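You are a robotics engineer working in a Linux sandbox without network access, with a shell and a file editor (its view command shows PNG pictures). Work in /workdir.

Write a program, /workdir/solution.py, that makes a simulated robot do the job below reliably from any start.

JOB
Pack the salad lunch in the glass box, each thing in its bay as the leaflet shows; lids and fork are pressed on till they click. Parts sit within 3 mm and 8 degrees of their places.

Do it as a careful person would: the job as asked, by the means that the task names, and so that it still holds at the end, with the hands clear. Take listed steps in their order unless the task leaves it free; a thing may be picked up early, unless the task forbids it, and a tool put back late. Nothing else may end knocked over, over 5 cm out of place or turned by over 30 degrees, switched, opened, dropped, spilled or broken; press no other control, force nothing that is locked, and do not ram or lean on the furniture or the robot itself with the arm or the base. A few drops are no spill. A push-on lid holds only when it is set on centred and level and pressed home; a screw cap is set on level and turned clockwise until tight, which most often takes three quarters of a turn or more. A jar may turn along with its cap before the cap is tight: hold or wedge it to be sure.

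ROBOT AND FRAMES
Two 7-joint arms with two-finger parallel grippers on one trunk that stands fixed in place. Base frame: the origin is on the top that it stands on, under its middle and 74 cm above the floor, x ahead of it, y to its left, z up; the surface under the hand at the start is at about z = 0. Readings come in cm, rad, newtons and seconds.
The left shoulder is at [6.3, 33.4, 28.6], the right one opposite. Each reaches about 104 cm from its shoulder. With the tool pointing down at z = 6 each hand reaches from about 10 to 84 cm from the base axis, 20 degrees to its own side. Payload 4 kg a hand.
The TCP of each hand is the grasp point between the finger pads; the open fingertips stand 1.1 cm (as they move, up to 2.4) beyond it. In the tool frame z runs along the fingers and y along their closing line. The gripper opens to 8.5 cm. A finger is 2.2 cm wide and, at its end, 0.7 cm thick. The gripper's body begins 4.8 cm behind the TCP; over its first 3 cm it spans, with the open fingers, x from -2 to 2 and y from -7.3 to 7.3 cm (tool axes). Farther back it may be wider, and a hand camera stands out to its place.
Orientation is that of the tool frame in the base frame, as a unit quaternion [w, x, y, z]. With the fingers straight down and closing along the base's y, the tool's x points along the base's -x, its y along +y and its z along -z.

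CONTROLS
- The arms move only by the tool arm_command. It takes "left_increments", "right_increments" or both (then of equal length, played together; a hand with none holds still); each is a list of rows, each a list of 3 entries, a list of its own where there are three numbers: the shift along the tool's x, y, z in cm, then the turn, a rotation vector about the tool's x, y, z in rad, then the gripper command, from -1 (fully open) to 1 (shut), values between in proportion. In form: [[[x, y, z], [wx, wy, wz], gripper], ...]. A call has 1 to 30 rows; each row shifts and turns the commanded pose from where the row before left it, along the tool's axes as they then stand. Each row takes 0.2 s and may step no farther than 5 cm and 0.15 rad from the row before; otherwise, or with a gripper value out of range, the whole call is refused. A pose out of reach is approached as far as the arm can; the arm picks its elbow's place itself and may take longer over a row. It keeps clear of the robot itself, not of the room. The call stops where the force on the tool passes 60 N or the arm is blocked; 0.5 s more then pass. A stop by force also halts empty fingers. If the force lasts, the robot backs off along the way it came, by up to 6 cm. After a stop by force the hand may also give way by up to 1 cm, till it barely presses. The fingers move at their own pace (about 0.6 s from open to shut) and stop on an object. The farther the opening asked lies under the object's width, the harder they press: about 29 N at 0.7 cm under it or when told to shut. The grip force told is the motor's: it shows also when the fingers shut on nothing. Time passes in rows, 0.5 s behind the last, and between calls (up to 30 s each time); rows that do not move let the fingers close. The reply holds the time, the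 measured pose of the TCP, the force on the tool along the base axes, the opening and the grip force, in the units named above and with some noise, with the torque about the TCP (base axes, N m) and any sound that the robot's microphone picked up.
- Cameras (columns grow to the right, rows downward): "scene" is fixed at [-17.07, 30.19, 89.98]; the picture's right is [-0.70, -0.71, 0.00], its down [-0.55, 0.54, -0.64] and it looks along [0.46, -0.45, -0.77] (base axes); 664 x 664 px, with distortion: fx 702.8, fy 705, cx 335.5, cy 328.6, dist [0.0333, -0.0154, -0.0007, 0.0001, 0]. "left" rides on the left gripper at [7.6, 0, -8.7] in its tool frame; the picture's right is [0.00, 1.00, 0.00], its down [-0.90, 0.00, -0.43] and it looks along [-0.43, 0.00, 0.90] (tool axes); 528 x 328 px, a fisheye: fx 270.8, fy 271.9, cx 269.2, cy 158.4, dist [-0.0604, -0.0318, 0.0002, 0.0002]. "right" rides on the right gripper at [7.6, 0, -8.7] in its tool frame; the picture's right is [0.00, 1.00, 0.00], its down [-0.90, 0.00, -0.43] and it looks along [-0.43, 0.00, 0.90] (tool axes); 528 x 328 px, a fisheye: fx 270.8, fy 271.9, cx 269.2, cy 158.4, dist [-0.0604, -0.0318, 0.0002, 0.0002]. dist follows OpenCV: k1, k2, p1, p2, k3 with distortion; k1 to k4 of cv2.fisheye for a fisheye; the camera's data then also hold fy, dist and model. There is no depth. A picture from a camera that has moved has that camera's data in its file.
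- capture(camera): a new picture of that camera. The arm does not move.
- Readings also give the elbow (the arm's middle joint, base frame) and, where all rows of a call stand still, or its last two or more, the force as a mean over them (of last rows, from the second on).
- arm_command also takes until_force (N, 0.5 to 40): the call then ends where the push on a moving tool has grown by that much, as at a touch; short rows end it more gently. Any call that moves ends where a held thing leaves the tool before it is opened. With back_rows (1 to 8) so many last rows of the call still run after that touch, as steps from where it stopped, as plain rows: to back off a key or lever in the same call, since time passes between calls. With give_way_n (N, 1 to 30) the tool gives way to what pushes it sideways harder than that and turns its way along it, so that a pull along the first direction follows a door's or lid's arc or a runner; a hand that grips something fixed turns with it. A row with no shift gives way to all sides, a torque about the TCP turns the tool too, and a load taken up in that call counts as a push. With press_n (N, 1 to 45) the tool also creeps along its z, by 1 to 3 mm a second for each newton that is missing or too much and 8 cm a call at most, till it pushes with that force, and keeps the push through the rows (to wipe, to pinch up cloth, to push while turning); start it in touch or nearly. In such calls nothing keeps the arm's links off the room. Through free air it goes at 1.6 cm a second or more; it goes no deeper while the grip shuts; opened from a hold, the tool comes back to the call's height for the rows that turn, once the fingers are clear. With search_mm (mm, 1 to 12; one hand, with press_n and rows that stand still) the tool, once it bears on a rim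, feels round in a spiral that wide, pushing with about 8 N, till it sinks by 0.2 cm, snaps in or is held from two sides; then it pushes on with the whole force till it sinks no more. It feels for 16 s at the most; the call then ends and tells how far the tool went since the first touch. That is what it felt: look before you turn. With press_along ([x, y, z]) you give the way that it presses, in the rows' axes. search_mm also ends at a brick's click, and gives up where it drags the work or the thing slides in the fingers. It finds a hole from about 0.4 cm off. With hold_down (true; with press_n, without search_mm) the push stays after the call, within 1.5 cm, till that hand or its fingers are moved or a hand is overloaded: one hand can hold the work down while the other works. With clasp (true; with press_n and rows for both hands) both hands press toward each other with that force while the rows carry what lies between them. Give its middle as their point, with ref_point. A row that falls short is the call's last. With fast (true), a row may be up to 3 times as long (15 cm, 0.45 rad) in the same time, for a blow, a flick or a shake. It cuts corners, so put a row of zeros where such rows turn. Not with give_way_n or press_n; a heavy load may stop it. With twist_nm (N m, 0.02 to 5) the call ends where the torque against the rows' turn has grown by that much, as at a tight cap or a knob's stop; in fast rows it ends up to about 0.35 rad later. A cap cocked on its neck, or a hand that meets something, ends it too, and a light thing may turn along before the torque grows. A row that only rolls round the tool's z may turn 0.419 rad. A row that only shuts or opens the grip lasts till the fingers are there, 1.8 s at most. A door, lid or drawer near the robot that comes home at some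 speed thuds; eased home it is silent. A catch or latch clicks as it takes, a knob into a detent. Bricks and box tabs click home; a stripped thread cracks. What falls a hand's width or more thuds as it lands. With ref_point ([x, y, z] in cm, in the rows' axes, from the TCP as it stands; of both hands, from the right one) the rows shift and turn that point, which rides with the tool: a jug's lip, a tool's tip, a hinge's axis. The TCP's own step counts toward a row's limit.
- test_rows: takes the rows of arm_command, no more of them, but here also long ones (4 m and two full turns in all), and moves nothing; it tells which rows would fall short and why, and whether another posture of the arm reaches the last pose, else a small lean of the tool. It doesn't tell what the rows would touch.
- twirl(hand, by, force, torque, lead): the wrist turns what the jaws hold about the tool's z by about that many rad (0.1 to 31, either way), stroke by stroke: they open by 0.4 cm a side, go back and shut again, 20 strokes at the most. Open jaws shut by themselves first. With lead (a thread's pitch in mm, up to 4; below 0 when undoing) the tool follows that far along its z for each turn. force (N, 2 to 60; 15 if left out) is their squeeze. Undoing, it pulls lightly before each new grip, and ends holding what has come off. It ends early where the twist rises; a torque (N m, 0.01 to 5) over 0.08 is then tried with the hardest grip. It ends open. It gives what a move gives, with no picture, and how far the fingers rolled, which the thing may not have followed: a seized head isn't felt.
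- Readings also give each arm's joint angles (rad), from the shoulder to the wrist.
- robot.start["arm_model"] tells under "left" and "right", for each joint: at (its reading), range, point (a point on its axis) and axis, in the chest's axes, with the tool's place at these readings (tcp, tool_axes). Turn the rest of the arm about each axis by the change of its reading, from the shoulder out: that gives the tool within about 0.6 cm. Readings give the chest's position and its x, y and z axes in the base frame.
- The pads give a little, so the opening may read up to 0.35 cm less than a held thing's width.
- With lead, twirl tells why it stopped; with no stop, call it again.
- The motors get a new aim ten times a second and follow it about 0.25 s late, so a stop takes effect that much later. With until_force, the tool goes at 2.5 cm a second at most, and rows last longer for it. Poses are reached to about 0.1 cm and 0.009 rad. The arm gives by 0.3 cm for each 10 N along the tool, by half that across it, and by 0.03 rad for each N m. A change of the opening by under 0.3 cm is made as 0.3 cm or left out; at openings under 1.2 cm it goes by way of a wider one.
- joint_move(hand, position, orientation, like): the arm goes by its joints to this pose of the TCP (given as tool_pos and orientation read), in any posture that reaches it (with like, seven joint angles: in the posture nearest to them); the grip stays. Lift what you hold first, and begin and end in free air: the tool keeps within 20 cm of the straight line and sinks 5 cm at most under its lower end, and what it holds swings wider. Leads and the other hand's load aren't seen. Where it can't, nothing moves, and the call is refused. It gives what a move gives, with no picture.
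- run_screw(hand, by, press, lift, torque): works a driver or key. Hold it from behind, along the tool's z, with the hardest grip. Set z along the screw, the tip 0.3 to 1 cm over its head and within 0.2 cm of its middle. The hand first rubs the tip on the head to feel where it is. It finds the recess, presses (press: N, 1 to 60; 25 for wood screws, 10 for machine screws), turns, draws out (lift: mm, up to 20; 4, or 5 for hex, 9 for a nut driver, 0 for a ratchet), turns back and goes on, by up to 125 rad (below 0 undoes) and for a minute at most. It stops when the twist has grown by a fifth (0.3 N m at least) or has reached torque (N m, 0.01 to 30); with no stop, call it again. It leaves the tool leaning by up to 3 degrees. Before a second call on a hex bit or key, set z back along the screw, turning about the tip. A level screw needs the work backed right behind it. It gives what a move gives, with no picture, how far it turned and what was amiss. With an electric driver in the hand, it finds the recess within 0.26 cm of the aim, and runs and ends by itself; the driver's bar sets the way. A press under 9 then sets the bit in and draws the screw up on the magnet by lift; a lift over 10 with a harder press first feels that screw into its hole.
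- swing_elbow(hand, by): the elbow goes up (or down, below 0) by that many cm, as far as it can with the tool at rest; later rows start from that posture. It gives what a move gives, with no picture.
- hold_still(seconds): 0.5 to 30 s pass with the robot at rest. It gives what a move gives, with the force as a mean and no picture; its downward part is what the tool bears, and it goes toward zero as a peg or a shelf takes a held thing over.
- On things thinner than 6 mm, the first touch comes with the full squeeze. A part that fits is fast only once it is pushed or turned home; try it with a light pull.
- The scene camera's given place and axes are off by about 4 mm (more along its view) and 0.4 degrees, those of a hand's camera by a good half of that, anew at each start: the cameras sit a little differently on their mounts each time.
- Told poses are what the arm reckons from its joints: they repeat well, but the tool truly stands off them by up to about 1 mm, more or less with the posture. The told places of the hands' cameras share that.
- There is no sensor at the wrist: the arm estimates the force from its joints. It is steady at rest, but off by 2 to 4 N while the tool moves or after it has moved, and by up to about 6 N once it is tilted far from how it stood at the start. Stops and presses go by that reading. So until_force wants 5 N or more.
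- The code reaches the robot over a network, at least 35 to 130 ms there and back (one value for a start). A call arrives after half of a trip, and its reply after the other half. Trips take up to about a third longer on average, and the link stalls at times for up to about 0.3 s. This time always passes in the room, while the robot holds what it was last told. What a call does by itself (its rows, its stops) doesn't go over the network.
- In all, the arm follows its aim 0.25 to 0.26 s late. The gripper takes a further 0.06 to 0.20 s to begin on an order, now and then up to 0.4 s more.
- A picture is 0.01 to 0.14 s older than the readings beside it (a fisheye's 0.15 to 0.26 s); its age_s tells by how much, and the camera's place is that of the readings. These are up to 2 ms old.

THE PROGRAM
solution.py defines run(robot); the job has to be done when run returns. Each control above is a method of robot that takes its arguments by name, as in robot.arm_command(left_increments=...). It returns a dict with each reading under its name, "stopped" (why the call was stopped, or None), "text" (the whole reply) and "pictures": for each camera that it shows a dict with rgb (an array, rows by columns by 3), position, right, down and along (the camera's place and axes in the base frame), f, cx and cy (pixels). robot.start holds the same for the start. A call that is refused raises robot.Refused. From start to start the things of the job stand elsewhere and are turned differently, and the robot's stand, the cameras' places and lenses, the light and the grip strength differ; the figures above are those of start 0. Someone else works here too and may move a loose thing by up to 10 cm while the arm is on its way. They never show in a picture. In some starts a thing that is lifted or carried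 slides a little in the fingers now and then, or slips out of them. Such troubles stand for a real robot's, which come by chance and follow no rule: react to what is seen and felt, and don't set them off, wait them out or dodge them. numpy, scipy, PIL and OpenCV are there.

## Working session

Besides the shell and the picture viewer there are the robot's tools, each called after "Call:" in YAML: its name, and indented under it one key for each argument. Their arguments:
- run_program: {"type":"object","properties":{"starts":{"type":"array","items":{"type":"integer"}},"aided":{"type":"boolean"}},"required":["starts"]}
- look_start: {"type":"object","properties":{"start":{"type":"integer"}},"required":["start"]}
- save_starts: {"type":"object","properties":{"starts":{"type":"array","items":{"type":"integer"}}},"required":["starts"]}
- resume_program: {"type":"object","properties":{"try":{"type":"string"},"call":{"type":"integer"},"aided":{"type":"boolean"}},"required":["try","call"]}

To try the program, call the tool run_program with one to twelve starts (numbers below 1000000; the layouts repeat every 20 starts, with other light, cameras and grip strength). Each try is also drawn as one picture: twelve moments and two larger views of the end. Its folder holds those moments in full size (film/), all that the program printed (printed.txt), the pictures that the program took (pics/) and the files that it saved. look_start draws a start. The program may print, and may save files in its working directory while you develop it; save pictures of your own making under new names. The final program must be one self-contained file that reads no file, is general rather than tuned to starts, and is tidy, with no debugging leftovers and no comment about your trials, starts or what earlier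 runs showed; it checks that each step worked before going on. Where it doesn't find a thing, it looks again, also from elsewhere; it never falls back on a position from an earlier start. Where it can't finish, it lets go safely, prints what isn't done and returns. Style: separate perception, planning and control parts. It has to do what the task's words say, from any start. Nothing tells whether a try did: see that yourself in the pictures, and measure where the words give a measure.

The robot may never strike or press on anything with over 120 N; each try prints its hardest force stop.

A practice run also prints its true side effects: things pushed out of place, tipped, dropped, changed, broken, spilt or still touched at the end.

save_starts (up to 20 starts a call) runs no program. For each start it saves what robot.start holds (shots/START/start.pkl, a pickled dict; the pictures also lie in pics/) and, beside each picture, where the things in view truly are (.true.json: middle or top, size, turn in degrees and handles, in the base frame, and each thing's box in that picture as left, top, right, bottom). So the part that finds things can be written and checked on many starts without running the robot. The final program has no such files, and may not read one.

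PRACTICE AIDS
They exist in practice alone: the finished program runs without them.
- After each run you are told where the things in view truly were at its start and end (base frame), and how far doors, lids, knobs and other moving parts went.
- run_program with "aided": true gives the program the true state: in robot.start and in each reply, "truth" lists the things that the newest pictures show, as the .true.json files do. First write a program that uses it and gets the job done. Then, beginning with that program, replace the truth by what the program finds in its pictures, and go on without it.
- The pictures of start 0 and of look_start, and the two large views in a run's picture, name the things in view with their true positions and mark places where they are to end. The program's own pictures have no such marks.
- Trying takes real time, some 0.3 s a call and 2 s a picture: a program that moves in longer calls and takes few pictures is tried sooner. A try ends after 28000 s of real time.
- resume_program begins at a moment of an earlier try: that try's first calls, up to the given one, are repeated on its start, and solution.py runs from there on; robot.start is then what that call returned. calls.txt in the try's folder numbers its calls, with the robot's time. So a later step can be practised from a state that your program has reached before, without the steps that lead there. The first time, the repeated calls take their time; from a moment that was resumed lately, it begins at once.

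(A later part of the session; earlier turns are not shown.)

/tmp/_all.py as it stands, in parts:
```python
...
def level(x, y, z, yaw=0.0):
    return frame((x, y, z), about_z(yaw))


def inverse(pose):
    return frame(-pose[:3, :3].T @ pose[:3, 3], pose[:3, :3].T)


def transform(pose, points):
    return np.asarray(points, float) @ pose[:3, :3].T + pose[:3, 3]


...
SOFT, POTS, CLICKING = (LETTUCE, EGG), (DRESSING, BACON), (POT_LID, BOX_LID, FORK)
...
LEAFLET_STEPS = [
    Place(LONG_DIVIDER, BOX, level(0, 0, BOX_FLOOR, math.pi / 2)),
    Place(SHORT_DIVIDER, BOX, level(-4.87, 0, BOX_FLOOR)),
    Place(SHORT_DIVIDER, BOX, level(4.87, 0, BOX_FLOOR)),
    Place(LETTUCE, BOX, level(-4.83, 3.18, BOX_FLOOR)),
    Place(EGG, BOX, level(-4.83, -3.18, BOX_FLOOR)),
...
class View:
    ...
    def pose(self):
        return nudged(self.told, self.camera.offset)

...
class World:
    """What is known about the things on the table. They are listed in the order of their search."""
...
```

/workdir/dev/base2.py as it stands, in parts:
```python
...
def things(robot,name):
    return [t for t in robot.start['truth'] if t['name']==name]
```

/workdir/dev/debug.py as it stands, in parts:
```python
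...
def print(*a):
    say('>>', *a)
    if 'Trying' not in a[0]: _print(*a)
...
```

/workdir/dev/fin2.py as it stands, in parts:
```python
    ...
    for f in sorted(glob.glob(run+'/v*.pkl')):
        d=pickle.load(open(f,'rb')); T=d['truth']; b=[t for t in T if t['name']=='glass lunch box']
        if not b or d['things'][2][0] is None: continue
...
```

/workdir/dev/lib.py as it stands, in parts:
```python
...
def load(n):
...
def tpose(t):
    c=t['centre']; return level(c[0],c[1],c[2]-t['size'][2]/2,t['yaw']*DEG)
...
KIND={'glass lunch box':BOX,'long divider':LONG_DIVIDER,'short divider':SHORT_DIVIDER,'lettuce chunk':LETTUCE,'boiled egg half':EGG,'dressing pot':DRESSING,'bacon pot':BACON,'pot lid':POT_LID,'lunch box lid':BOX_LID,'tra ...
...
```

```bash
cd /workdir/dev; cat vl.py; cat > /tmp/show.py <<'EOF'
import pickle,sys,cv2,numpy as np
run=sys.argv[1]; ims=[]
for n in sys.argv[2:]:
    d=pickle.load(open(f'/workdir/runs/{run}/v{int(n):03d}.pkl','rb'))
    im=cv2.imdecode(d['pic']['rgb'],1)[:,:,::-1]
    ims.append(np.ascontiguousarray(im))
while len(ims)%2: ims.append(ims[0]*0)
cv2.imwrite('/tmp/o.png',cv2.resize(np.vstack([np.hstack(ims[i:i+2]) for i in range(0,len(ims),2)]),None,fx=1.3,fy=1.3))
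EOF
python3 /tmp/show.py 036_start70 79 80 81 82; cat parts/43_grasps.py
```

```text
from lib import *
NAME={v:k for k,v in KIND.items()}
def vload(run,n):
    d=pickle.load(open(f'/workdir/runs/{run}/v{n:03d}.pkl','rb')); pic=dict(d['pic']); pic['rgb']=cv2.imdecode(pic['rgb'],1)
    cam=Camera(); cam.offset=d['offset']; cam.white=d['white']
    v=View(pic,cam,d['tool'],d['opening'],[Cover(s,None) for s in arm_solids(d['side'],d['joints'])[:4]]); v.d=d; v.n=n; v.side=d['side']
    W=World()
    for t,(p,k) in zip(W.things,d['things']): t.pose=p; t.packed=k
    v.W=W; v.thing=None if d['holding'] is None else W.things[d['holding']]
    return v
def truth_of(v,kind,near):
    ts=[t for t in v.d['truth'] if t['name']==NAME.get(kind)]
    return min(ts,key=lambda t:np.linalg.norm(near-t['centre'])) if ts else None


# =============================================================================================
# Planning: where to grip a thing and where to set it down
# =============================================================================================

CARRYING_HEIGHT = 11.0
ACROSS, ALONG, ANY_WAY = (0, 180), (-90, 90), range(0, 360, 15)

# For a thing in one of the stances, the pads meet it at a height over its middle and at a spot on
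# its x axis, and the fingertips pass that point by a depth. The hand turns about the upright, leans
# about its closing line, and rolls out of square where it has to.
Grip = namedtuple("Grip", "cost width turns height depths leans spots stances rolls",
                  defaults=[(0,), UPRIGHT, (0,)])
POT_GRIPS = [Grip(0, 4.28, ANY_WAY, 0.7, (1.1, 0.9, 0.6), (0, 10, 20, 30, 44, 56, 70, 86)),
             Grip(0.3, 4.2, ANY_WAY, 0.0, (0.9, 0.3), (0, 20), stances=UPSIDE_DOWN)]
EDGE_GRIP = Grip(0.3, 4.8, ACROSS, 0.0, (0.45, 0.15, 0.0), (0, 15, 30), (0, -1.4, 1.4, -2.8, 2.8, -4.0, 4.0),
                 ON_FACE, (0, 12, 24, 36))
GRIPS = {
    LONG_DIVIDER: [Grip(0, 1.1, ACROSS, 1.6, (1.7, 1.0), (0, 10, 20)),
                   Grip(0.3, 0.3, ACROSS, 1.6, (1.7, 1.0), (0, 10, 20), (-2.0, 2.0, -4.0, 4.0, -5.2, 5.2, -5.9, 5.9),
                        UPRIGHT + UPSIDE_DOWN),
                   EDGE_GRIP._replace(spots=EDGE_GRIP.spots + (-5.5, 5.5))],
    SHORT_DIVIDER: [Grip(0, 0.3, ACROSS, 1.6, (1.7, 1.0), (0, 10, 20), (0, -1.4, 1.4, -2.8, 2.8, -4.2, 4.2)),
                    EDGE_GRIP],
    LETTUCE: [Grip(0, 5.45, ALONG, 1.2, (1.5, 1.1, 0.8, 0.5), (0, 10, 20, 30)),
              Grip(0.3, 4.95, ACROSS, 1.1, (1.6, 1.0), (0, 15, 30)),
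              Grip(0.3, 5.45, ALONG, 1.2, (1.5, 0.8), (0, 20, 45), stances=ON_FACE + UPSIDE_DOWN),
              Grip(0.3, 4.95, ACROSS, 1.2, (1.5, 0.8), (0, 20, 45), stances=ON_END + UPSIDE_DOWN),
              Grip(0.6, 3.8, ACROSS, 1.2, (1.5, 0.8), (0, 20), stances=ON_FACE),
              Grip(0.6, 3.8, ALONG, 1.2, (1.5, 0.8), (0, 20), stances=ON_END)],
    EGG: [Grip(0, 5.49, ALONG, 0.9, (0.7, 0.5, 0.35), (0, 10, 20, 30)),
          Grip(0.3, 4.3, ACROSS, 0.9, (1.1, 0.8, 0.5), (0, 15, 30)),
          Grip(0.3, 5.49, ALONG, 0.2, (1.3, 0.7), (0, 20, 40), stances=ON_FACE),
          Grip(0.3, 4.3, ACROSS, -0.9, (0.5, 0.2), (0, 15), stances=UPSIDE_DOWN),
          Grip(0.6, 5.49, ALONG, -0.9, (0.5, 0.2), (0, 15), stances=UPSIDE_DOWN)],
    DRESSING: POT_GRIPS,
    BACON: POT_GRIPS,
    POT_LID: [Grip(0, 4.93, ANY_WAY, 0.35, (0.7, 0.5, 0.3, 0.15), (0, 8, 16, 24, 32)),
              Grip(0.3, 4.93, ANY_WAY, 0.35, (0.7, 0.4), (0, 16), stances=UPSIDE_DOWN)],
    BOX_LID: [Grip(0, 2.4, ACROSS, 0.45, (0.62, 0.45, 0.3), (0, 8, 16))],
    FORK: [Grip(0, 1.4, ACROSS, 0.25, (0.53, 0.38, 0.22), (0, 8, 16, 24), (-0.8,)),
           Grip(0.3, 1.4, ACROSS, 0.25, (0.53, 0.38, 0.22), (0, 8, 16, 24), (-2.0, 1.5, -4.5), UPRIGHT + UPSIDE_DOWN),
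           Grip(0.3, 1.4, ACROSS, 0.25, (0.0,), (32, 40), (-0.8, 1.5))],
}

# A grasp is the tool's pose in the thing's frame. A site is where the hand takes or leaves a thing:
# it comes from high above to a pose near by, and from there straight to the tool pose. In a move
# with a meeting, the other hand takes the thing over in the air and sets it down. In a push, the
# shut fingers shift a thing along the table.
Grasp = namedtuple("Grasp", "tool width cost square", defaults=[0.0, True])
Site = namedtuple("Site", "tool near high opening cost")
Meeting = namedtuple("Meeting", "giver taker grasp")
Move = namedtuple("Move", "side grasp pick drop goal meeting", defaults=[None])
Push = namedtuple("Push", "side site shift")
STAND_OFF, TAKING_SPARE = 7.0, 2.0
GREATEST_LEAN, CAPPING_LEAN = 63 * DEG, 10 * DEG


def both_ways(angles):
    return sorted({sign * angle * DEG for angle in angles for sign in (-1, 1)})


@functools.lru_cache(maxsize=None)
def grasps(kind):
    found = []
    for grip in GRIPS[kind]:
        for stance, turn, lean, roll, depth, spot in itertools.product(
                grip.stances, grip.turns, both_ways(grip.leans), both_ways(grip.rolls), grip.depths, grip.spots):
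            axes = stance.T @ about_z(turn * DEG) @ about_x(roll) @ tool_axes(0, lean)
            width, slant = grip.width * math.cos(roll), abs(math.sin(roll))
            point = kind.middle + (spot, 0, 0) + grip.height * stance[2]
            tcp = point + (depth + slant * grip.width / 2 - tip_reach(width)) * axes[:, 2]
            cost = grip.cost + abs(lean) / (35 * DEG) + grip.depths[0] - depth + 0.4 * abs(spot) + 3 * slant
            found.append(Grasp(frame(tcp, axes), width, cost, roll == 0))
    return sorted(found, key=lambda grasp: grasp.cost)


def alike_poses(kind, pose):
    """The poses in which a thing is the same as in this one."""
    turns = ANY_WAY if not kind.period else (0,) if kind in (LETTUCE, EGG, FORK) else (0, 180)
    return [pose @ level(0, 0, 0, turn * DEG) for turn in turns]


@functools.lru_cache(maxsize=None)
def swept_hand(width):
    """Balls (x, y, z, radius) that cover a hand as it comes up to a thing and shuts on it."""
    fingers = np.vstack([finger_points(width)[::2], finger_points(width + TAKING_SPARE)[::2]])
    balls = np.vstack([np.c_[fingers, np.zeros(len(fingers))], HAND_BALLS])
    return np.vstack([balls, balls[::3] - (0, 0, 3, 0)])


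def hands_apart(first, second):
    """Whether two hands can hold a thing at the same time."""
    a, b = swept_hand(first.width), swept_hand(second.width)
    distances = cdist(transform(first.tool, a[:, :3]), transform(second.tool, b[:, :3]))
    return (distances - a[:, 3:] * 1.2 - b[:, 3] * 1.2).min() > 0.5


class Planner:
    """Plans how to move one thing among the others, with the idle arm parked."""

    def __init__(self, world, thing, failures=(), without=None):
        self.world, self.thing, self.kind, self.failures = world, thing, thing.kind, failures
        self.solids = world.solids(thing, without) + MAST + list(COLUMNS.values())
        self.floors, self.sites = world.floors(), {}
        tall = [solid for solid in self.solids if solid.corners()[:, 2].max() > CARRYING_HEIGHT]
        self.tall = {side: tall + arm_solids(other, parking_stop(other).posture.joints)[:4]
                     for side, other in OTHER_SIDE.items()}

    def site(self, side, pose, grasp, taking):
        """The site for a hand that takes or leaves the thing at a pose, or None if there is none."""
        tool = pose @ grasp.tool
        key = (side, taking, grasp.width, tuple(np.rint(tool[:3].ravel() * 500)))
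        if key not in self.sites:
            self.sites[key] = self.fit_hand(side, pose, tool, grasp.width, taking)
        return self.sites[key]

    def fit_hand(self, side, pose, tool, width, taking):
        way = unit(UP - tool[2, 1] * tool[:3, 1])
        capping = self.kind is POT_LID and not taking and self.world.box.outside(*pose[:2, 3]) < 0
        if way[2] < 0.7 or -tool[2, 2] < math.cos(CAPPING_LEAN if capping else GREATEST_LEAN):
            return None
        corners = transform(pose, self.kind.hull)
        solids = nearby(self.solids, tool[:3, 3], 24)
        if taking:
            rise = corners[:, 2].max() + 1.2 - transform(tool, finger_points(width))[:, 2].min()
        else:
            close = nearby(solids, transform(pose, self.kind.middle), 5.0)
            tops = [solid.corners()[:, 2].max() for solid in close]
            rise = min(max(tops, default=0), CARRYING_HEIGHT - 2) + 1.0 - corners[:, 2].min()
        near = shifted(tool, way * max(rise, 1.5) / way[2])
        high = shifted(near, UP * max(CARRYING_HEIGHT - corners[:, 2].min() - max(rise, 1.5), 1.0))
        arm = self.fit_arm(side, tool, high)
        if arm is None:
            return None
        own = [solid.placed(pose) for solid in self.kind.solids]
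        if min(hand_gap(each, solids + own + self.floors) for each in (tool, near)) < 0.15:
            return None
        least = 1.5 * abs(tool[2, 1]) - 0.05 if self.kind in DIVIDERS else -0.05 if has_fallen(pose) else 0.08
        if gap(transform(tool, finger_points(width)), 0.0, self.floors) < least:
            return None
        fingers = self.fit_fingers(tool, way, width, taking, nearby(solids, tool[:3, 3], 10), own)
        if fingers is None:
            return None
        failed = sum(abs(difference(tool, other)).max() < 0.3 for other in self.failures)
        return Site(tool, near, Stop(high, arm[0]), fingers[0], arm[1] + fingers[1] + failed)

    def fit_arm(self, side, tool, high):
        """A posture over the site from which the arm can go straight down, and its cost."""
        for swivel in SWIVELS:
            low, raised = solve_posture(side, tool, swivel), solve_posture(side, high, swivel)
            if not (low and raised) or abs(low.joints - raised.joints).max() > 1.0:
                continue
            tall = self.tall[side]
            if min(arm_gap(side, low, tall), arm_gap(side, raised, tall), hand_gap(high, tall)) > SWING_MARGIN / 2:
                return raised, max(low.strain, raised.strain) + 0.03 * max(reach_to(side, tool[:3, 3]) - HANDY, 0)
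        return None

    def fit_fingers(self, tool, way, width, taking, solids, own):
        """The opening with which the fingers best pass the thing and its neighbours, and its cost."""
        best, spares = None, (2.0, 1.4, 0.9, 0.6) if taking else (0.7, 0.5)
        shut = transform(tool, finger_points(width))
        for spare in spares:
            opening = max(width + spare, 1.5)
            points = transform(tool, finger_points(opening))
            if min(gap(points, 0.0, self.floors), gap(points, 0.0, own)) < 0.06:
                continue
            swept = np.vstack([shut] + [points + way * rise for rise in (0, 1.5, 4)])
            room = gap(swept, 0.0, solids)
            cost = 2 * max(0.7 - room, 0) + (0.6 if taking else 1.0) * (spares[0] - spare)
            if room > 0.03 and (best is None or cost < best[1]):
                best = opening, cost
        return best

    def best_drop(self, side, grasp, goals):
        """The cheapest site at which the hand can leave the thing at one of the goals, and that goal."""
        drops = [(self.site(side, goal, grasp, False), goal) for goal in goals]
        return min((each for each in drops if each[0]), key=lambda each: each[0].cost, default=(None, None))

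    def best_move(self, pose, goals, side_costs):
        best, least = None, math.inf
        for grasp in grasps(self.kind):
            for side, side_cost in side_costs.items():
                cost = grasp.cost + side_cost
                pick = self.site(side, pose, grasp, True) if cost < least else None
                if pick and cost + pick.cost < least:
                    drop, goal = self.best_drop(side, grasp, goals)
                    if drop and cost + pick.cost + drop.cost < least:
                        best, least = Move(side, grasp, pick, drop, goal), cost + pick.cost + drop.cost
        return best

    def meeting(self, side, first, second):
        """Stops at which the hand of this side holds the thing out, and the other is about to take it."""
        other, (a, b) = OTHER_SIDE[side], (first.tool[:3, 2], second.tool[:3, 2])
        apart = unit(a - b)
        together = unit(a + b) if np.linalg.norm(a + b) > 0.1 else unit(np.cross(first.tool[:3, 1], apart))
        own = np.c_[together, apart, np.cross(together, apart)]
        solids, best, least = CLUTTER + nearby(self.solids, np.array([34, 0, 30]), 45), None, math.inf
        for x, y, z, angle in itertools.product((30, 36, 24), (0, -10, 10), (19, 25, 31), range(0, 360, 30)):
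            toward, across = about_y(angle * DEG) @ -UP, np.array([0, -OUTWARD[side], 0])
            pose = frame((x, y, z), np.c_[toward, across, np.cross(toward, across)] @ own.T) @ frame(-self.kind.middle)
            cost = 0.05 * z + 0.02 * abs(y)
            tools = pose @ first.tool, pose @ second.tool, pose @ second.tool @ frame(-STAND_OFF * UP)
            ways = [postures(*each) for each in zip((side, other, other), tools)] if cost < least else [[]]
            if not all(ways) or abs(ways[1][0].joints - ways[2][0].joints).max() > 0.8:
                continue
            giver, taker, waiting = (each[0] for each in ways)
            cost += giver.strain + taker.strain + waiting.strain
            if cost < least and min(clearances(arm, posture.joints, finger_points(4), solids).min() for arm, posture
                                    in ((side, giver), (other, taker), (other, waiting))) > SWING_MARGIN + 0.5:
                best, least = Meeting(Stop(tools[0], giver), Stop(tools[2], waiting), second), cost
        return best

    def best_handover(self, pose, goals):
        """A move in which one hand picks the thing up and the other one sets it down."""
        pairs, square = [], [grasp for grasp in grasps(self.kind) if grasp.square]
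        for side in SIDES:
            picks = ((grasp, site) for grasp in square if (site := self.site(side, pose, grasp, True)))
            drops = ((grasp, *drop) for grasp in square if (drop := self.best_drop(OTHER_SIDE[side], grasp, goals))[0])
            picks = list(itertools.islice(picks, 48))
            drops = list(itertools.islice(drops, 48)) if picks else []
            for (second, drop, goal), (first, pick) in itertools.product(drops, picks):
                cost = first.cost + pick.cost + 1.5 * second.cost + drop.cost
                pairs.append((cost, second, Move(side, first, pick, drop, goal)))
        fitting = (pair for pair in sorted(pairs, key=lambda pair: pair[0]) if hands_apart(pair[2].grasp, pair[1]))
        for _, second, move in itertools.islice(fitting, 12):
            if meeting := self.meeting(move.side, move.grasp, second):
                return move._replace(meeting=meeting)
        return None

    def resting_poses(self, axes, count=2):
        """Poses, like these axes but for a turn, at a few handy, level spots with room all round."""
        grid = np.stack(np.meshgrid(np.arange(0, 60.0), np.arange(-64, 65.0), 1.5, indexing="ij"), -1)[:, :, 0]
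        room = np.min([solid.distance(grid + UP * rise) for solid in self.solids for rise in (-1, 1, 5)], 0)
        edges = [block(*board.kind.size[:2], -9, 19).placed(board.pose) for board in self.world.boards()]
        rim = np.min([abs(edge.distance(grid)) for edge in edges], 0, initial=9)
        merit = np.where((room > 1.5) & (rim > 1.0), np.minimum(room, 7) + np.minimum(rim, 2), -math.inf)
        spots = np.array([(x, y) for x in range(14, 46, 2) for y in range(-46, 48, 2)])
        turns = [about_z(turn * DEG) @ axes for turn in range(0, 360, 30)]
        body = np.array(list(itertools.product(np.linspace(-0.5, 0.5, 9), repeat=3))) * self.kind.size
        footprints = [np.unique(np.rint(body @ turn[:2].T).astype(int), axis=0) + spots[:, None] for turn in turns]
        merits = np.array([merit[cells[..., 0], cells[..., 1] + 64].min(1) for cells in footprints])
        ways = cdist(spots, [self.thing.middle[:2]])[:, 0]
        reaches = cdist(spots, [shoulder[:2] for shoulder in SHOULDERS.values()])
        awkward = np.maximum(0.5 * (28 - reaches), 0.2 * (reaches - HANDY)).clip(0).sum(1)
        ranks = np.median(np.maximum(merits, 0), 0) + merits.max(0) - awkward - np.where(ways < 4, 9, 0.1 * ways)
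        poses = []
        while count and ranks.max() > -math.inf:
            index, count = ranks.argmax(), count - 1
            (x, y), ranks = spots[index], np.where(cdist(spots, spots[index][None])[:, 0] < 10, -math.inf, ranks)
            poses += [self.kind.resting(x, y, self.world.floor_at(x, y), turn)
                      for turn, each in zip(turns, merits[:, index]) if each > 0]
        return poses

    def next_move(self, goals, side_costs):
        """A move to one of the goals, or else to a free spot at which the thing is easier to grip."""
        pose = self.thing.pose
        move = self.best_move(pose, goals, side_costs)
        if move:
            return move
        as_it_lies = self.resting_poses(pose[:3, :3])
        if self.kind in DIVIDERS:
            return self.best_handover(pose, goals) or self.best_move(pose, as_it_lies, side_costs)
        upright = self.resting_poses(np.eye(3))
        move = self.best_move(pose, upright, side_costs)
        if move or not has_fallen(pose):
            return move
        promising = [each for each in as_it_lies[::2] if self.best_move(each, upright, side_costs)]
        return (self.best_move(pose, promising, side_costs) or self.best_handover(pose, upright)
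                or self.best_move(pose, as_it_lies, side_costs))

    def pressing_site(self, side):
        """A site at which the shut fingers stand on the middle of the thing."""
        own, heights = self.thing.solids(), np.arange(0, 5, 0.05)
        top = self.thing.middle + UP * next(
            (each for each in heights if gap(self.thing.middle + oval_outline(2.2, 2.2, each), 0.0, own) > 0), 5)
        solids, sites = nearby(self.solids, top, 24), []
        for turn, lean in itertools.product(ANY_WAY, both_ways((0, 8, 16, 32))):
            axes = tool_axes(yaw_of(self.thing.pose) + turn * DEG, lean)
            tool = frame(top + 0.2 * UP - axes @ (1.1 * np.sign(lean), 0, tip_reach(0)), axes)
            high, fingers = shifted(tool, UP * (CARRYING_HEIGHT + 1 - top[2])), transform(tool, finger_points(0))
            arm, room = self.fit_arm(side, tool, high), min(gap(fingers, 0.0, solids), hand_gap(tool, solids))
            if arm and room > 0.15 and gap(fingers, 0.0, own) > 0.1:
                cost = arm[1] + abs(lean) / (16 * DEG) - 2 * min(room, 1.0) + 0.2 * abs(math.sin(turn * DEG))
                sites.append(Site(tool, shifted(tool, UP), Stop(high, arm[0]), 0.0, cost))
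        return min(sites, key=lambda site: site.cost, default=None)

    def body(self, shrink):
        """Points all through the thing, but for a rim as thick as given."""
        ticks = [np.linspace(-half, half, int(2.5 * half) + 2) for half in np.maximum(self.kind.size / 2 - shrink, 0)]
        points = transform(self.thing.pose, np.array(list(itertools.product(*ticks))) + self.kind.middle)
        return points[::len(points) // 400 + 1]

    def clear_shifts(self):
        """For each way along the table, the free shift that brings the thing to most room, and its merit."""
        body, middle, found = self.body(0.4), self.thing.middle, []
        bottom, boards = body[:, 2].min(), [board.solids()[0] for board in self.world.boards()]
        solids = [solid for solid in nearby(self.solids + boards, middle, 24)
                  if solid.corners()[:, 2].max() > bottom + 0.3]
        flat = body * (1, 1, 0) + UP * (bottom + 0.3)
        for turn in range(0, 360, 10):
            shifts = np.arange(0, 12, 0.25)[:, None] * about_z(yaw_of(self.thing.pose) + turn * DEG)[:, 0]
            gaps, rooms = (np.min([solid.distance(points + shifts[:, None]) for solid in solids + MAST], 0)
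                           for points in (body, flat))
            free = np.cumsum((gaps[:, gaps[0] > 0.1] < 0.05).any(1)) == 0
            merits = []
            for shift, room in list(zip(shifts[free], np.minimum(rooms[free], 3.0)))[6::2]:
                floors = {self.world.floor_at(*(point + shift)[:2]) for point in flat[::len(flat) // 8 + 1]}
                reach = min(reach_to(side, middle + shift) for side in SIDES)
                cost = 0.04 * np.linalg.norm(shift) + 0.1 * max(26 - reach, reach - 42, 0) + 0.7 * len(floors)
                merits.append((room.mean() + 0.5 * room.min() - cost, shift))
            found += sorted(merits, key=lambda each: -each[0])[:1]
        return sorted(found, key=lambda each: -each[0])

    def starts_behind(self, way):
        """Tool poses, with their costs, from which the shut fingers meet the thing when they go that way."""
        own, body, middle, across = self.thing.solids(), self.body(0.0), self.thing.middle, np.cross(UP, way)
        backs = np.arange(11, 0, -0.2)[:, None] * way
        for aside, floor, rise in itertools.product((0, -1.2, 1.2), (0.0, BOARD_TOP), (0.1, 0.7, 1.15)):
            met = body[abs((body - middle) @ across - aside) < 0.6, 2] > floor + rise + (0.35 if rise > 0.1 else 0.1)
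            if not met.any() or floor + rise < body[:, 2].min() - 1.2:
                continue
            for turn, lean in itertools.product(range(0, 360, 90), both_ways((0, 16, 32))):
                axes = tool_axes(math.atan2(way[1], way[0]) + turn * DEG, lean)
                fingers = finger_points(0) @ axes.T
                tips = fingers[fingers[:, 2] < fingers[:, 2].min() + 0.05].mean(0)
                places = middle * (1, 1, 0) + (floor + rise) * UP + aside * across - tips - backs
                gaps = np.min([solid.distance(fingers[::2] + places[:, None]).min(1) for solid in own], 0)
                cost = abs(lean) + floor + rise + 0.5 * abs(aside)
                yield frame(places[max(np.argmax(gaps < 0.4) - 1, 0)], axes), cost

    def pushing_site(self, side, shift):
        """A site just behind the thing from which the shut fingers can push it by a shift."""
        solids, own = nearby(self.solids, self.thing.middle, 30), self.thing.solids()
        for tool, cost in sorted(self.starts_behind(unit(shift)), key=lambda start: start[1]):
            path = [shifted(tool, UP * rise) for rise in (1, 2, 4)]
            path += [shifted(tool, share * (shift + 0.5 * unit(shift))) for share in np.linspace(0, 1, 7)]
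            swept = np.array([transform(each, finger_points(0)) for each in path])
            if gap(swept, 0.0, self.floors) < 0.05 or gap(swept, 0.0, solids) < 0.1 or gap(swept[:3], 0.0, own) < 0.2:
                continue
            high = shifted(tool, UP * (CARRYING_HEIGHT + 3.5 - tool[2, 3]))
            arm = self.fit_arm(side, path[-1], tool) and self.fit_arm(side, tool, high)
            failed = any(math.dist(tool[:3, 3], other[:3, 3]) < 1 for other in self.failures)
            if arm and not failed and min(hand_gap(each, solids + self.floors) for each in path) > 0.3:
                return Site(tool, shifted(tool, UP), Stop(high, arm[0]), 0.0, cost + arm[1])
        return None

    def best_push(self):
        """The best of the clear shifts that a hand can give the thing, or None."""
        sides = sorted(SIDES, key=lambda side: abs(reach_to(side, self.thing.middle) - 36))
        pushes = ((site.cost - 2 * merit, Push(side, site, shift)) for side in sides
                  for merit, shift in self.clear_shifts() if (site := self.pushing_site(side, shift)))
        return min(itertools.islice(pushes, 10), key=lambda each: each[0], default=(0, None))[1]
```

View /tmp/o.png

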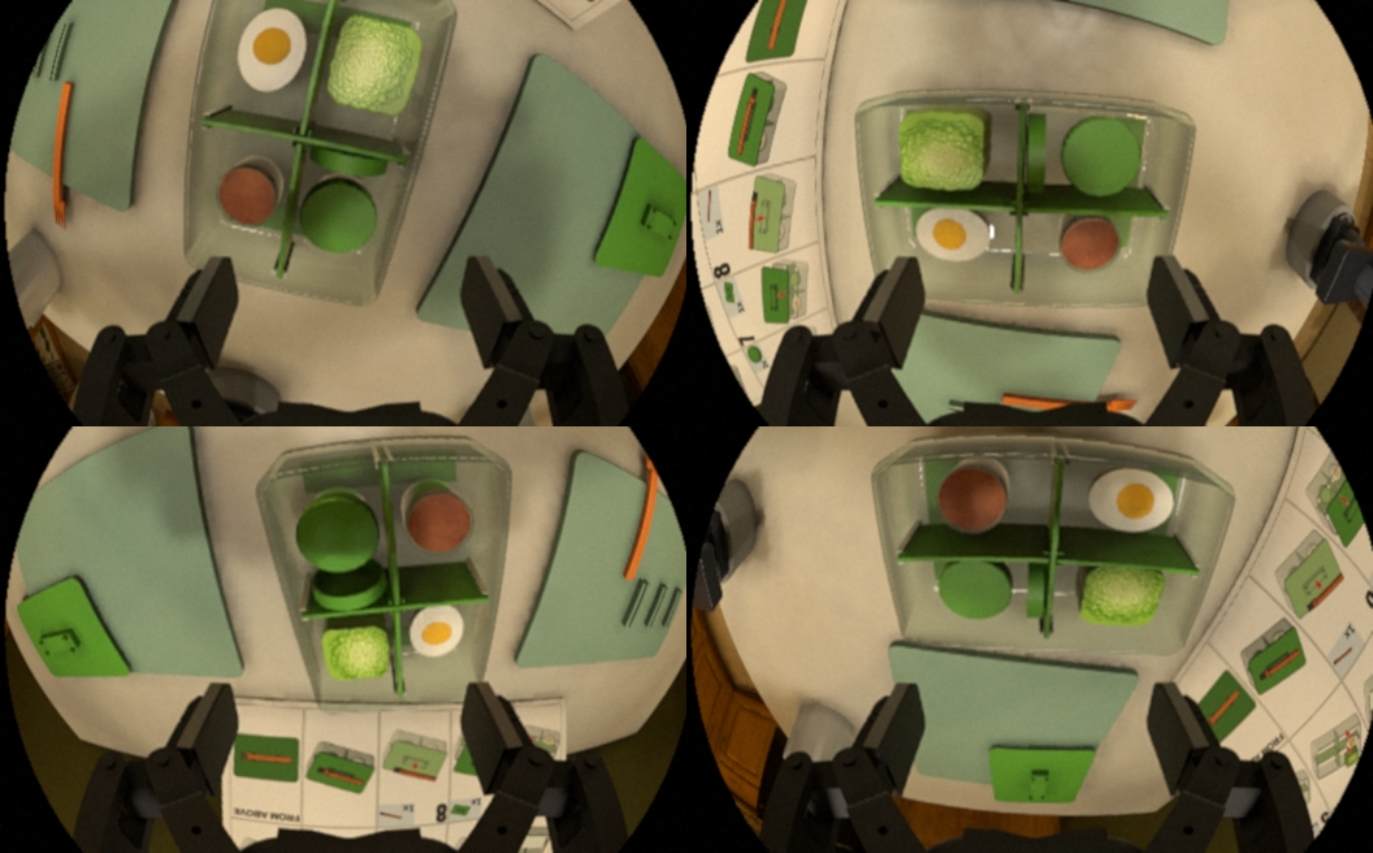

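```bash
cd /workdir/runs; for d in 0{2,3}*_start*; do [ -f $d/log.txt ] || continue; grep -q "^DROP\|DROP=" $d/solution.py && continue; if grep -q "held thing left" $d/log.txt; then echo "$d $(tail -2 $d/log.txt | head -1 | cut -c1-50)"; grep -A3 "! .*held thing left" $d/log.txt | grep -E "search|!" | cut -c1-120 | sed 's/stopped.*left the tool.*/LEFT/'; fi; done | head -120; ls -d 0{2,3}*_start* | wc -l
```

```text
020_start12 #357 >> Giving up, since the short divider is not 
#144   ! joint_move LEFT
020_start13 #723 >> Giving up, since the fork is not where it 
#433   ! joint_move LEFT
020_start3 #171 >> Giving up, since the long divider cannot b
#73   ! joint_move LEFT
021_start15 #390   ! arm_command heard: thud
#146   ! arm_command LEFT
021_start2 #420   ! arm_command heard: thud
#399   ! arm_command LEFT
023_start1 #926 >> Giving up, since the arm stopped: stopped 
#126   ! joint_move LEFT
#136 search long divider True [34, 35, 36] [37.37 34.61  3.56] err [ 0.07  0.01 -0.04] y-0 t11/10
#713   ! joint_move LEFT
#723 search fork True [126, 127, 128] [30.17 22.78  1.65] err [-0.13  0.08 -0.05] y-0 t0/180
023_start15 #735 >> The lunch is packed.
#187   ! joint_move LEFT
#197 search short divider True [38, 39, 40] [31.38 44.19  3.6 ] err [-0.02 -0.01  0.  ] y-0 t0/0
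#652   ! arm_command LEFT
#662 search box lid True [113, 114, 115] [ 36.43 -17.98   2.55] err [-0.17 -0.08 -0.05] y-0 t0/0
028_start23 #1116 >> Giving up, since the pot lid is not to be
#386   ! arm_command LEFT
#387   ! arm_command heard: snap
#387   ! arm_command LEFT
#418 search pot lid False [74, 75, 76]  
#440 search pot lid False [80, 81, 82]  
028_start28 #546 >> The lunch is packed.
#458   ! arm_command LEFT
#468 search box lid True [84, 85, 86] [ 42.44 -22.06   2.55] err [ 0.04 -0.06 -0.05] y0 t0/0
029_start34 #543 >> Giving up, since a move was refused: it fo
#146   ! arm_command LEFT
#157 search short divider True [32, 33, 34] [29.86 38.14  3.6 ] err [ 0.06 -0.06  0.  ] y-0 t0/0
030_start34 #582 >> The lunch is packed.
#146   ! arm_command LEFT
#157 search short divider True [32, 33, 34] [28.65 38.34  3.66] err [ 0.05 -0.06  0.06] y-0 t7/7
#318   ! arm_command LEFT
#330 search dressing pot True [63, 64, 65] [36.5  22.88  2.9 ] err [-0.   -0.02 -0.  ] y-0 t0/0
030_start42 #562 >> The lunch is packed.
#513   ! arm_command LEFT
#525 search fork True [93, 94, 95] [23.82 43.12  1.65] err [ 0.02  0.02 -0.05] y0 t0/0
034_start46 #596 >> The lunch is packed.
#460   ! joint_move LEFT
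#471 search pot lid True [86, 87, 88] [ 24.91 -20.57   1.75] err [-0.09  0.03 -0.05] y-0 t0/0
034_start49 #657 >> The lunch is packed.
#126   ! arm_command LEFT
#137 search long divider True [34, 35, 36] [34.32 28.98  3.71] err [ 0.02 -0.02  0.11] y0 t7/7
#383   ! arm_command LEFT
#394 search bacon pot True [80, 81, 82] [ 23.48 -34.22   2.9 ] err [-0.02 -0.02  0.  ] y0 t0/0
034_start53 #573 >> The lunch is packed.
#331   ! joint_move LEFT
#342 search pot lid True [62, 63, 64] [ 18.42 -31.7    1.75] err [ 0.02 -0.   -0.05] y-0 t0/0
036_start67 #716 >> The lunch is packed.
#627   ! joint_move LEFT
#638 search box lid True [112, 113, 114] [ 41.31 -38.2    2.55] err [-0.19  0.1  -0.05] y-1 t0/0
036_start70 #1391 >> Giving up, since the pot lid is not where
#181   ! arm_command LEFT
#192 search lettuce True [38, 39, 40] [40.32 22.75  3.1 ] err [ 0.02  0.05 -0.  ] y-180 t0/0
#413   ! joint_move LEFT
#424 search pot lid True [76, 77, 78] [31.93 -2.54  3.5 ] err [0.03 0.06 0.3 ] y0 t89/90
036_start72 #549 >> The lunch is packed.
#387   ! joint_move LEFT
#398 search pot lid True [72, 73, 74] [24.51 -7.16  1.75] err [ 0.11 -0.06 -0.05] y0 t0/0
036_start73 #627 >> The lunch is packed.
#503   ! joint_move LEFT
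#514 search fork True [88, 89, 90] [29.13  5.42  0.45] err [ 0.03  0.02 -0.05] y0 t0/0
114
```

```bash
cd /workdir/dev; cat > fin3.py <<'EOF'
from vl import *
rows={}
for pat in sys.argv[1:]:
  for run in sorted(glob.glob('/workdir/runs/'+pat+'_*')):
    W=World(); seen={}; tru={}; prev=None
    for f in sorted(glob.glob(run+'/v*.pkl')):
        d=pickle.load(open(f,'rb')); T=d['truth']; b=[t for t in T if t['name']=='glass lunch box']
        ib=W.things.index(W.box); Bp=d['things'][ib][0]
        if not b or Bp is None: continue
        B=tpose(b[0])
        if B[:3,0]@Bp[:3,0]<0: B=B@level(0,0,0,math.pi)
        for t,(p,k) in zip(W.things,d['things']):
            if t.kind in SOFT+POTS and k:
                ref=next(s for s in LEAFLET_STEPS if s.kind is t.kind).pose[:2,3]
                tt=[x for x in T if KIND.get(x['name']) is t.kind]
                if t.kind not in seen: seen[t.kind]=transform(inverse(Bp),transform(p,t.kind.middle))[:2]-ref
                if tt: tru.setdefault(t.kind,[]).append(transform(inverse(B),tt[0]['centre'])[:2]-ref)
    for k in seen:
        if k in tru: rows.setdefault(k.name,[]).append(np.r_[seen[k],tru[k][0],tru[k][-1]])
for n,r in rows.items():
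    r=np.array(r); rms=lambda a: np.sqrt((a**2).sum(1).mean()).round(3)
    print(n,len(r),'seen',rms(r[:,:2]),'true first',rms(r[:,2:4]),'true last',rms(r[:,4:]),'seen-true',rms(r[:,:2]-r[:,2:4]),'mean',(r[:,:2]-r[:,2:4]).mean(0).round(3),'drift',rms(r[:,4:]-r[:,2:4]),'corr',np.corrcoef(r[:,:2].ravel(),r[:,2:4].ravel())[0,1].round(2), 'mean true',r[:,4:].mean(0).round(3))
EOF
./r.sh fin3.py 030 034 036; sed -n '/def tip_reach/,/^HAND_BALLS/p' parts/12_robotmodel.py
```

```text
lettuce 28 seen 0.082 true first 0.093 true last 0.102 seen-true 0.063 mean [-0.005 -0.01 ] drift 0.042 corr 0.75 mean true [ 0.003 -0.017]
egg 28 seen 0.108 true first 0.112 true last 0.112 seen-true 0.061 mean [-0.017 -0.014] drift 0.027 corr 0.86 mean true [-0.004 -0.02 ]
dressing pot 28 seen 0.108 true first 0.131 true last 3.063 seen-true 0.071 mean [ 0.001 -0.006] drift 3.105 corr 0.84 mean true [-0.094  0.59 ]
bacon pot 28 seen 0.091 true first 0.107 true last 0.121 seen-true 0.076 mean [ 0.009 -0.006] drift 0.113 corr 0.71 mean true [0.   0.03]
def tip_reach(opening):
    """How far the fingertips stand beyond the TCP."""
    return math.sqrt(5.75 ** 2 - (opening / 2 - 0.57) ** 2) - 3.3


@functools.lru_cache(maxsize=256)
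def finger_points(opening):
    """Points on the surface of both fingers, in the tool frame."""
    sections = [(0.0, 1.1, 0.7), (0.5, 1.1, 0.95), (1.0, 1.1, 1.25), (1.7, 1.1, 1.3),
                (2.4, 1.1, 1.3), (3.1, 1.1, 1.3), (3.8, 1.3, 1.4), (4.4, 1.9, 2.6), (5.1, 2.0, 3.05)]
    tip = tip_reach(opening)
    return np.array([(x * half, side * (opening / 2 + y * thick), tip - back)
                     for back, half, thick in sections for side in (-1, 1)
                     for x in (-1, -0.5, 0, 0.5, 1) for y in np.linspace(0, 1, 3 if thick < 2 else 6)])


def gripper_parts(opening):
    """Convex parts of the gripper that its own camera sees, as points in the tool frame."""
    fingers, tip = finger_points(opening), tip_reach(opening)
    parts = [np.array([(x, y, z) for x in (-2, 2) for y in (-3.5, 3.5) for z in (-6.1, -7)])]
    for side in (-1, 1):
        finger = fingers[fingers[:, 1] * side > 0]
        pad, knuckle = finger[finger[:, 2] > tip - 4], finger[finger[:, 2] < tip - 3.5]
        links = [(x, side * y, -6.2) for x in (-2, 2) for y in (1.0, 7.0)]
        parts += [pad, np.vstack([knuckle, links])]
    return parts


def hand_balls():
    """Balls (x, y, z, radius) that cover the hand behind its fingers, in the tool frame."""
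    balls = [(0, y, -5.8, 1.9) for y in (-5.2, -3, 3, 5.2)] + [(0, y, -8, 2.2) for y in (-4.5, 4.5)]
    balls += [(0, 0, z, 3.9) for z in (-10, -13)] + [(0, 0, z, 4.6) for z in range(-17, -32, -4)]
    balls += [(8.4, 0, -10.4, 3.2), (5, 0, -12.5, 2.2)] + [(5.5, y, -16, 2.6) for y in (-3, 0, 3)]
    return np.array(balls, float)


HAND_BALLS = hand_balls()
```

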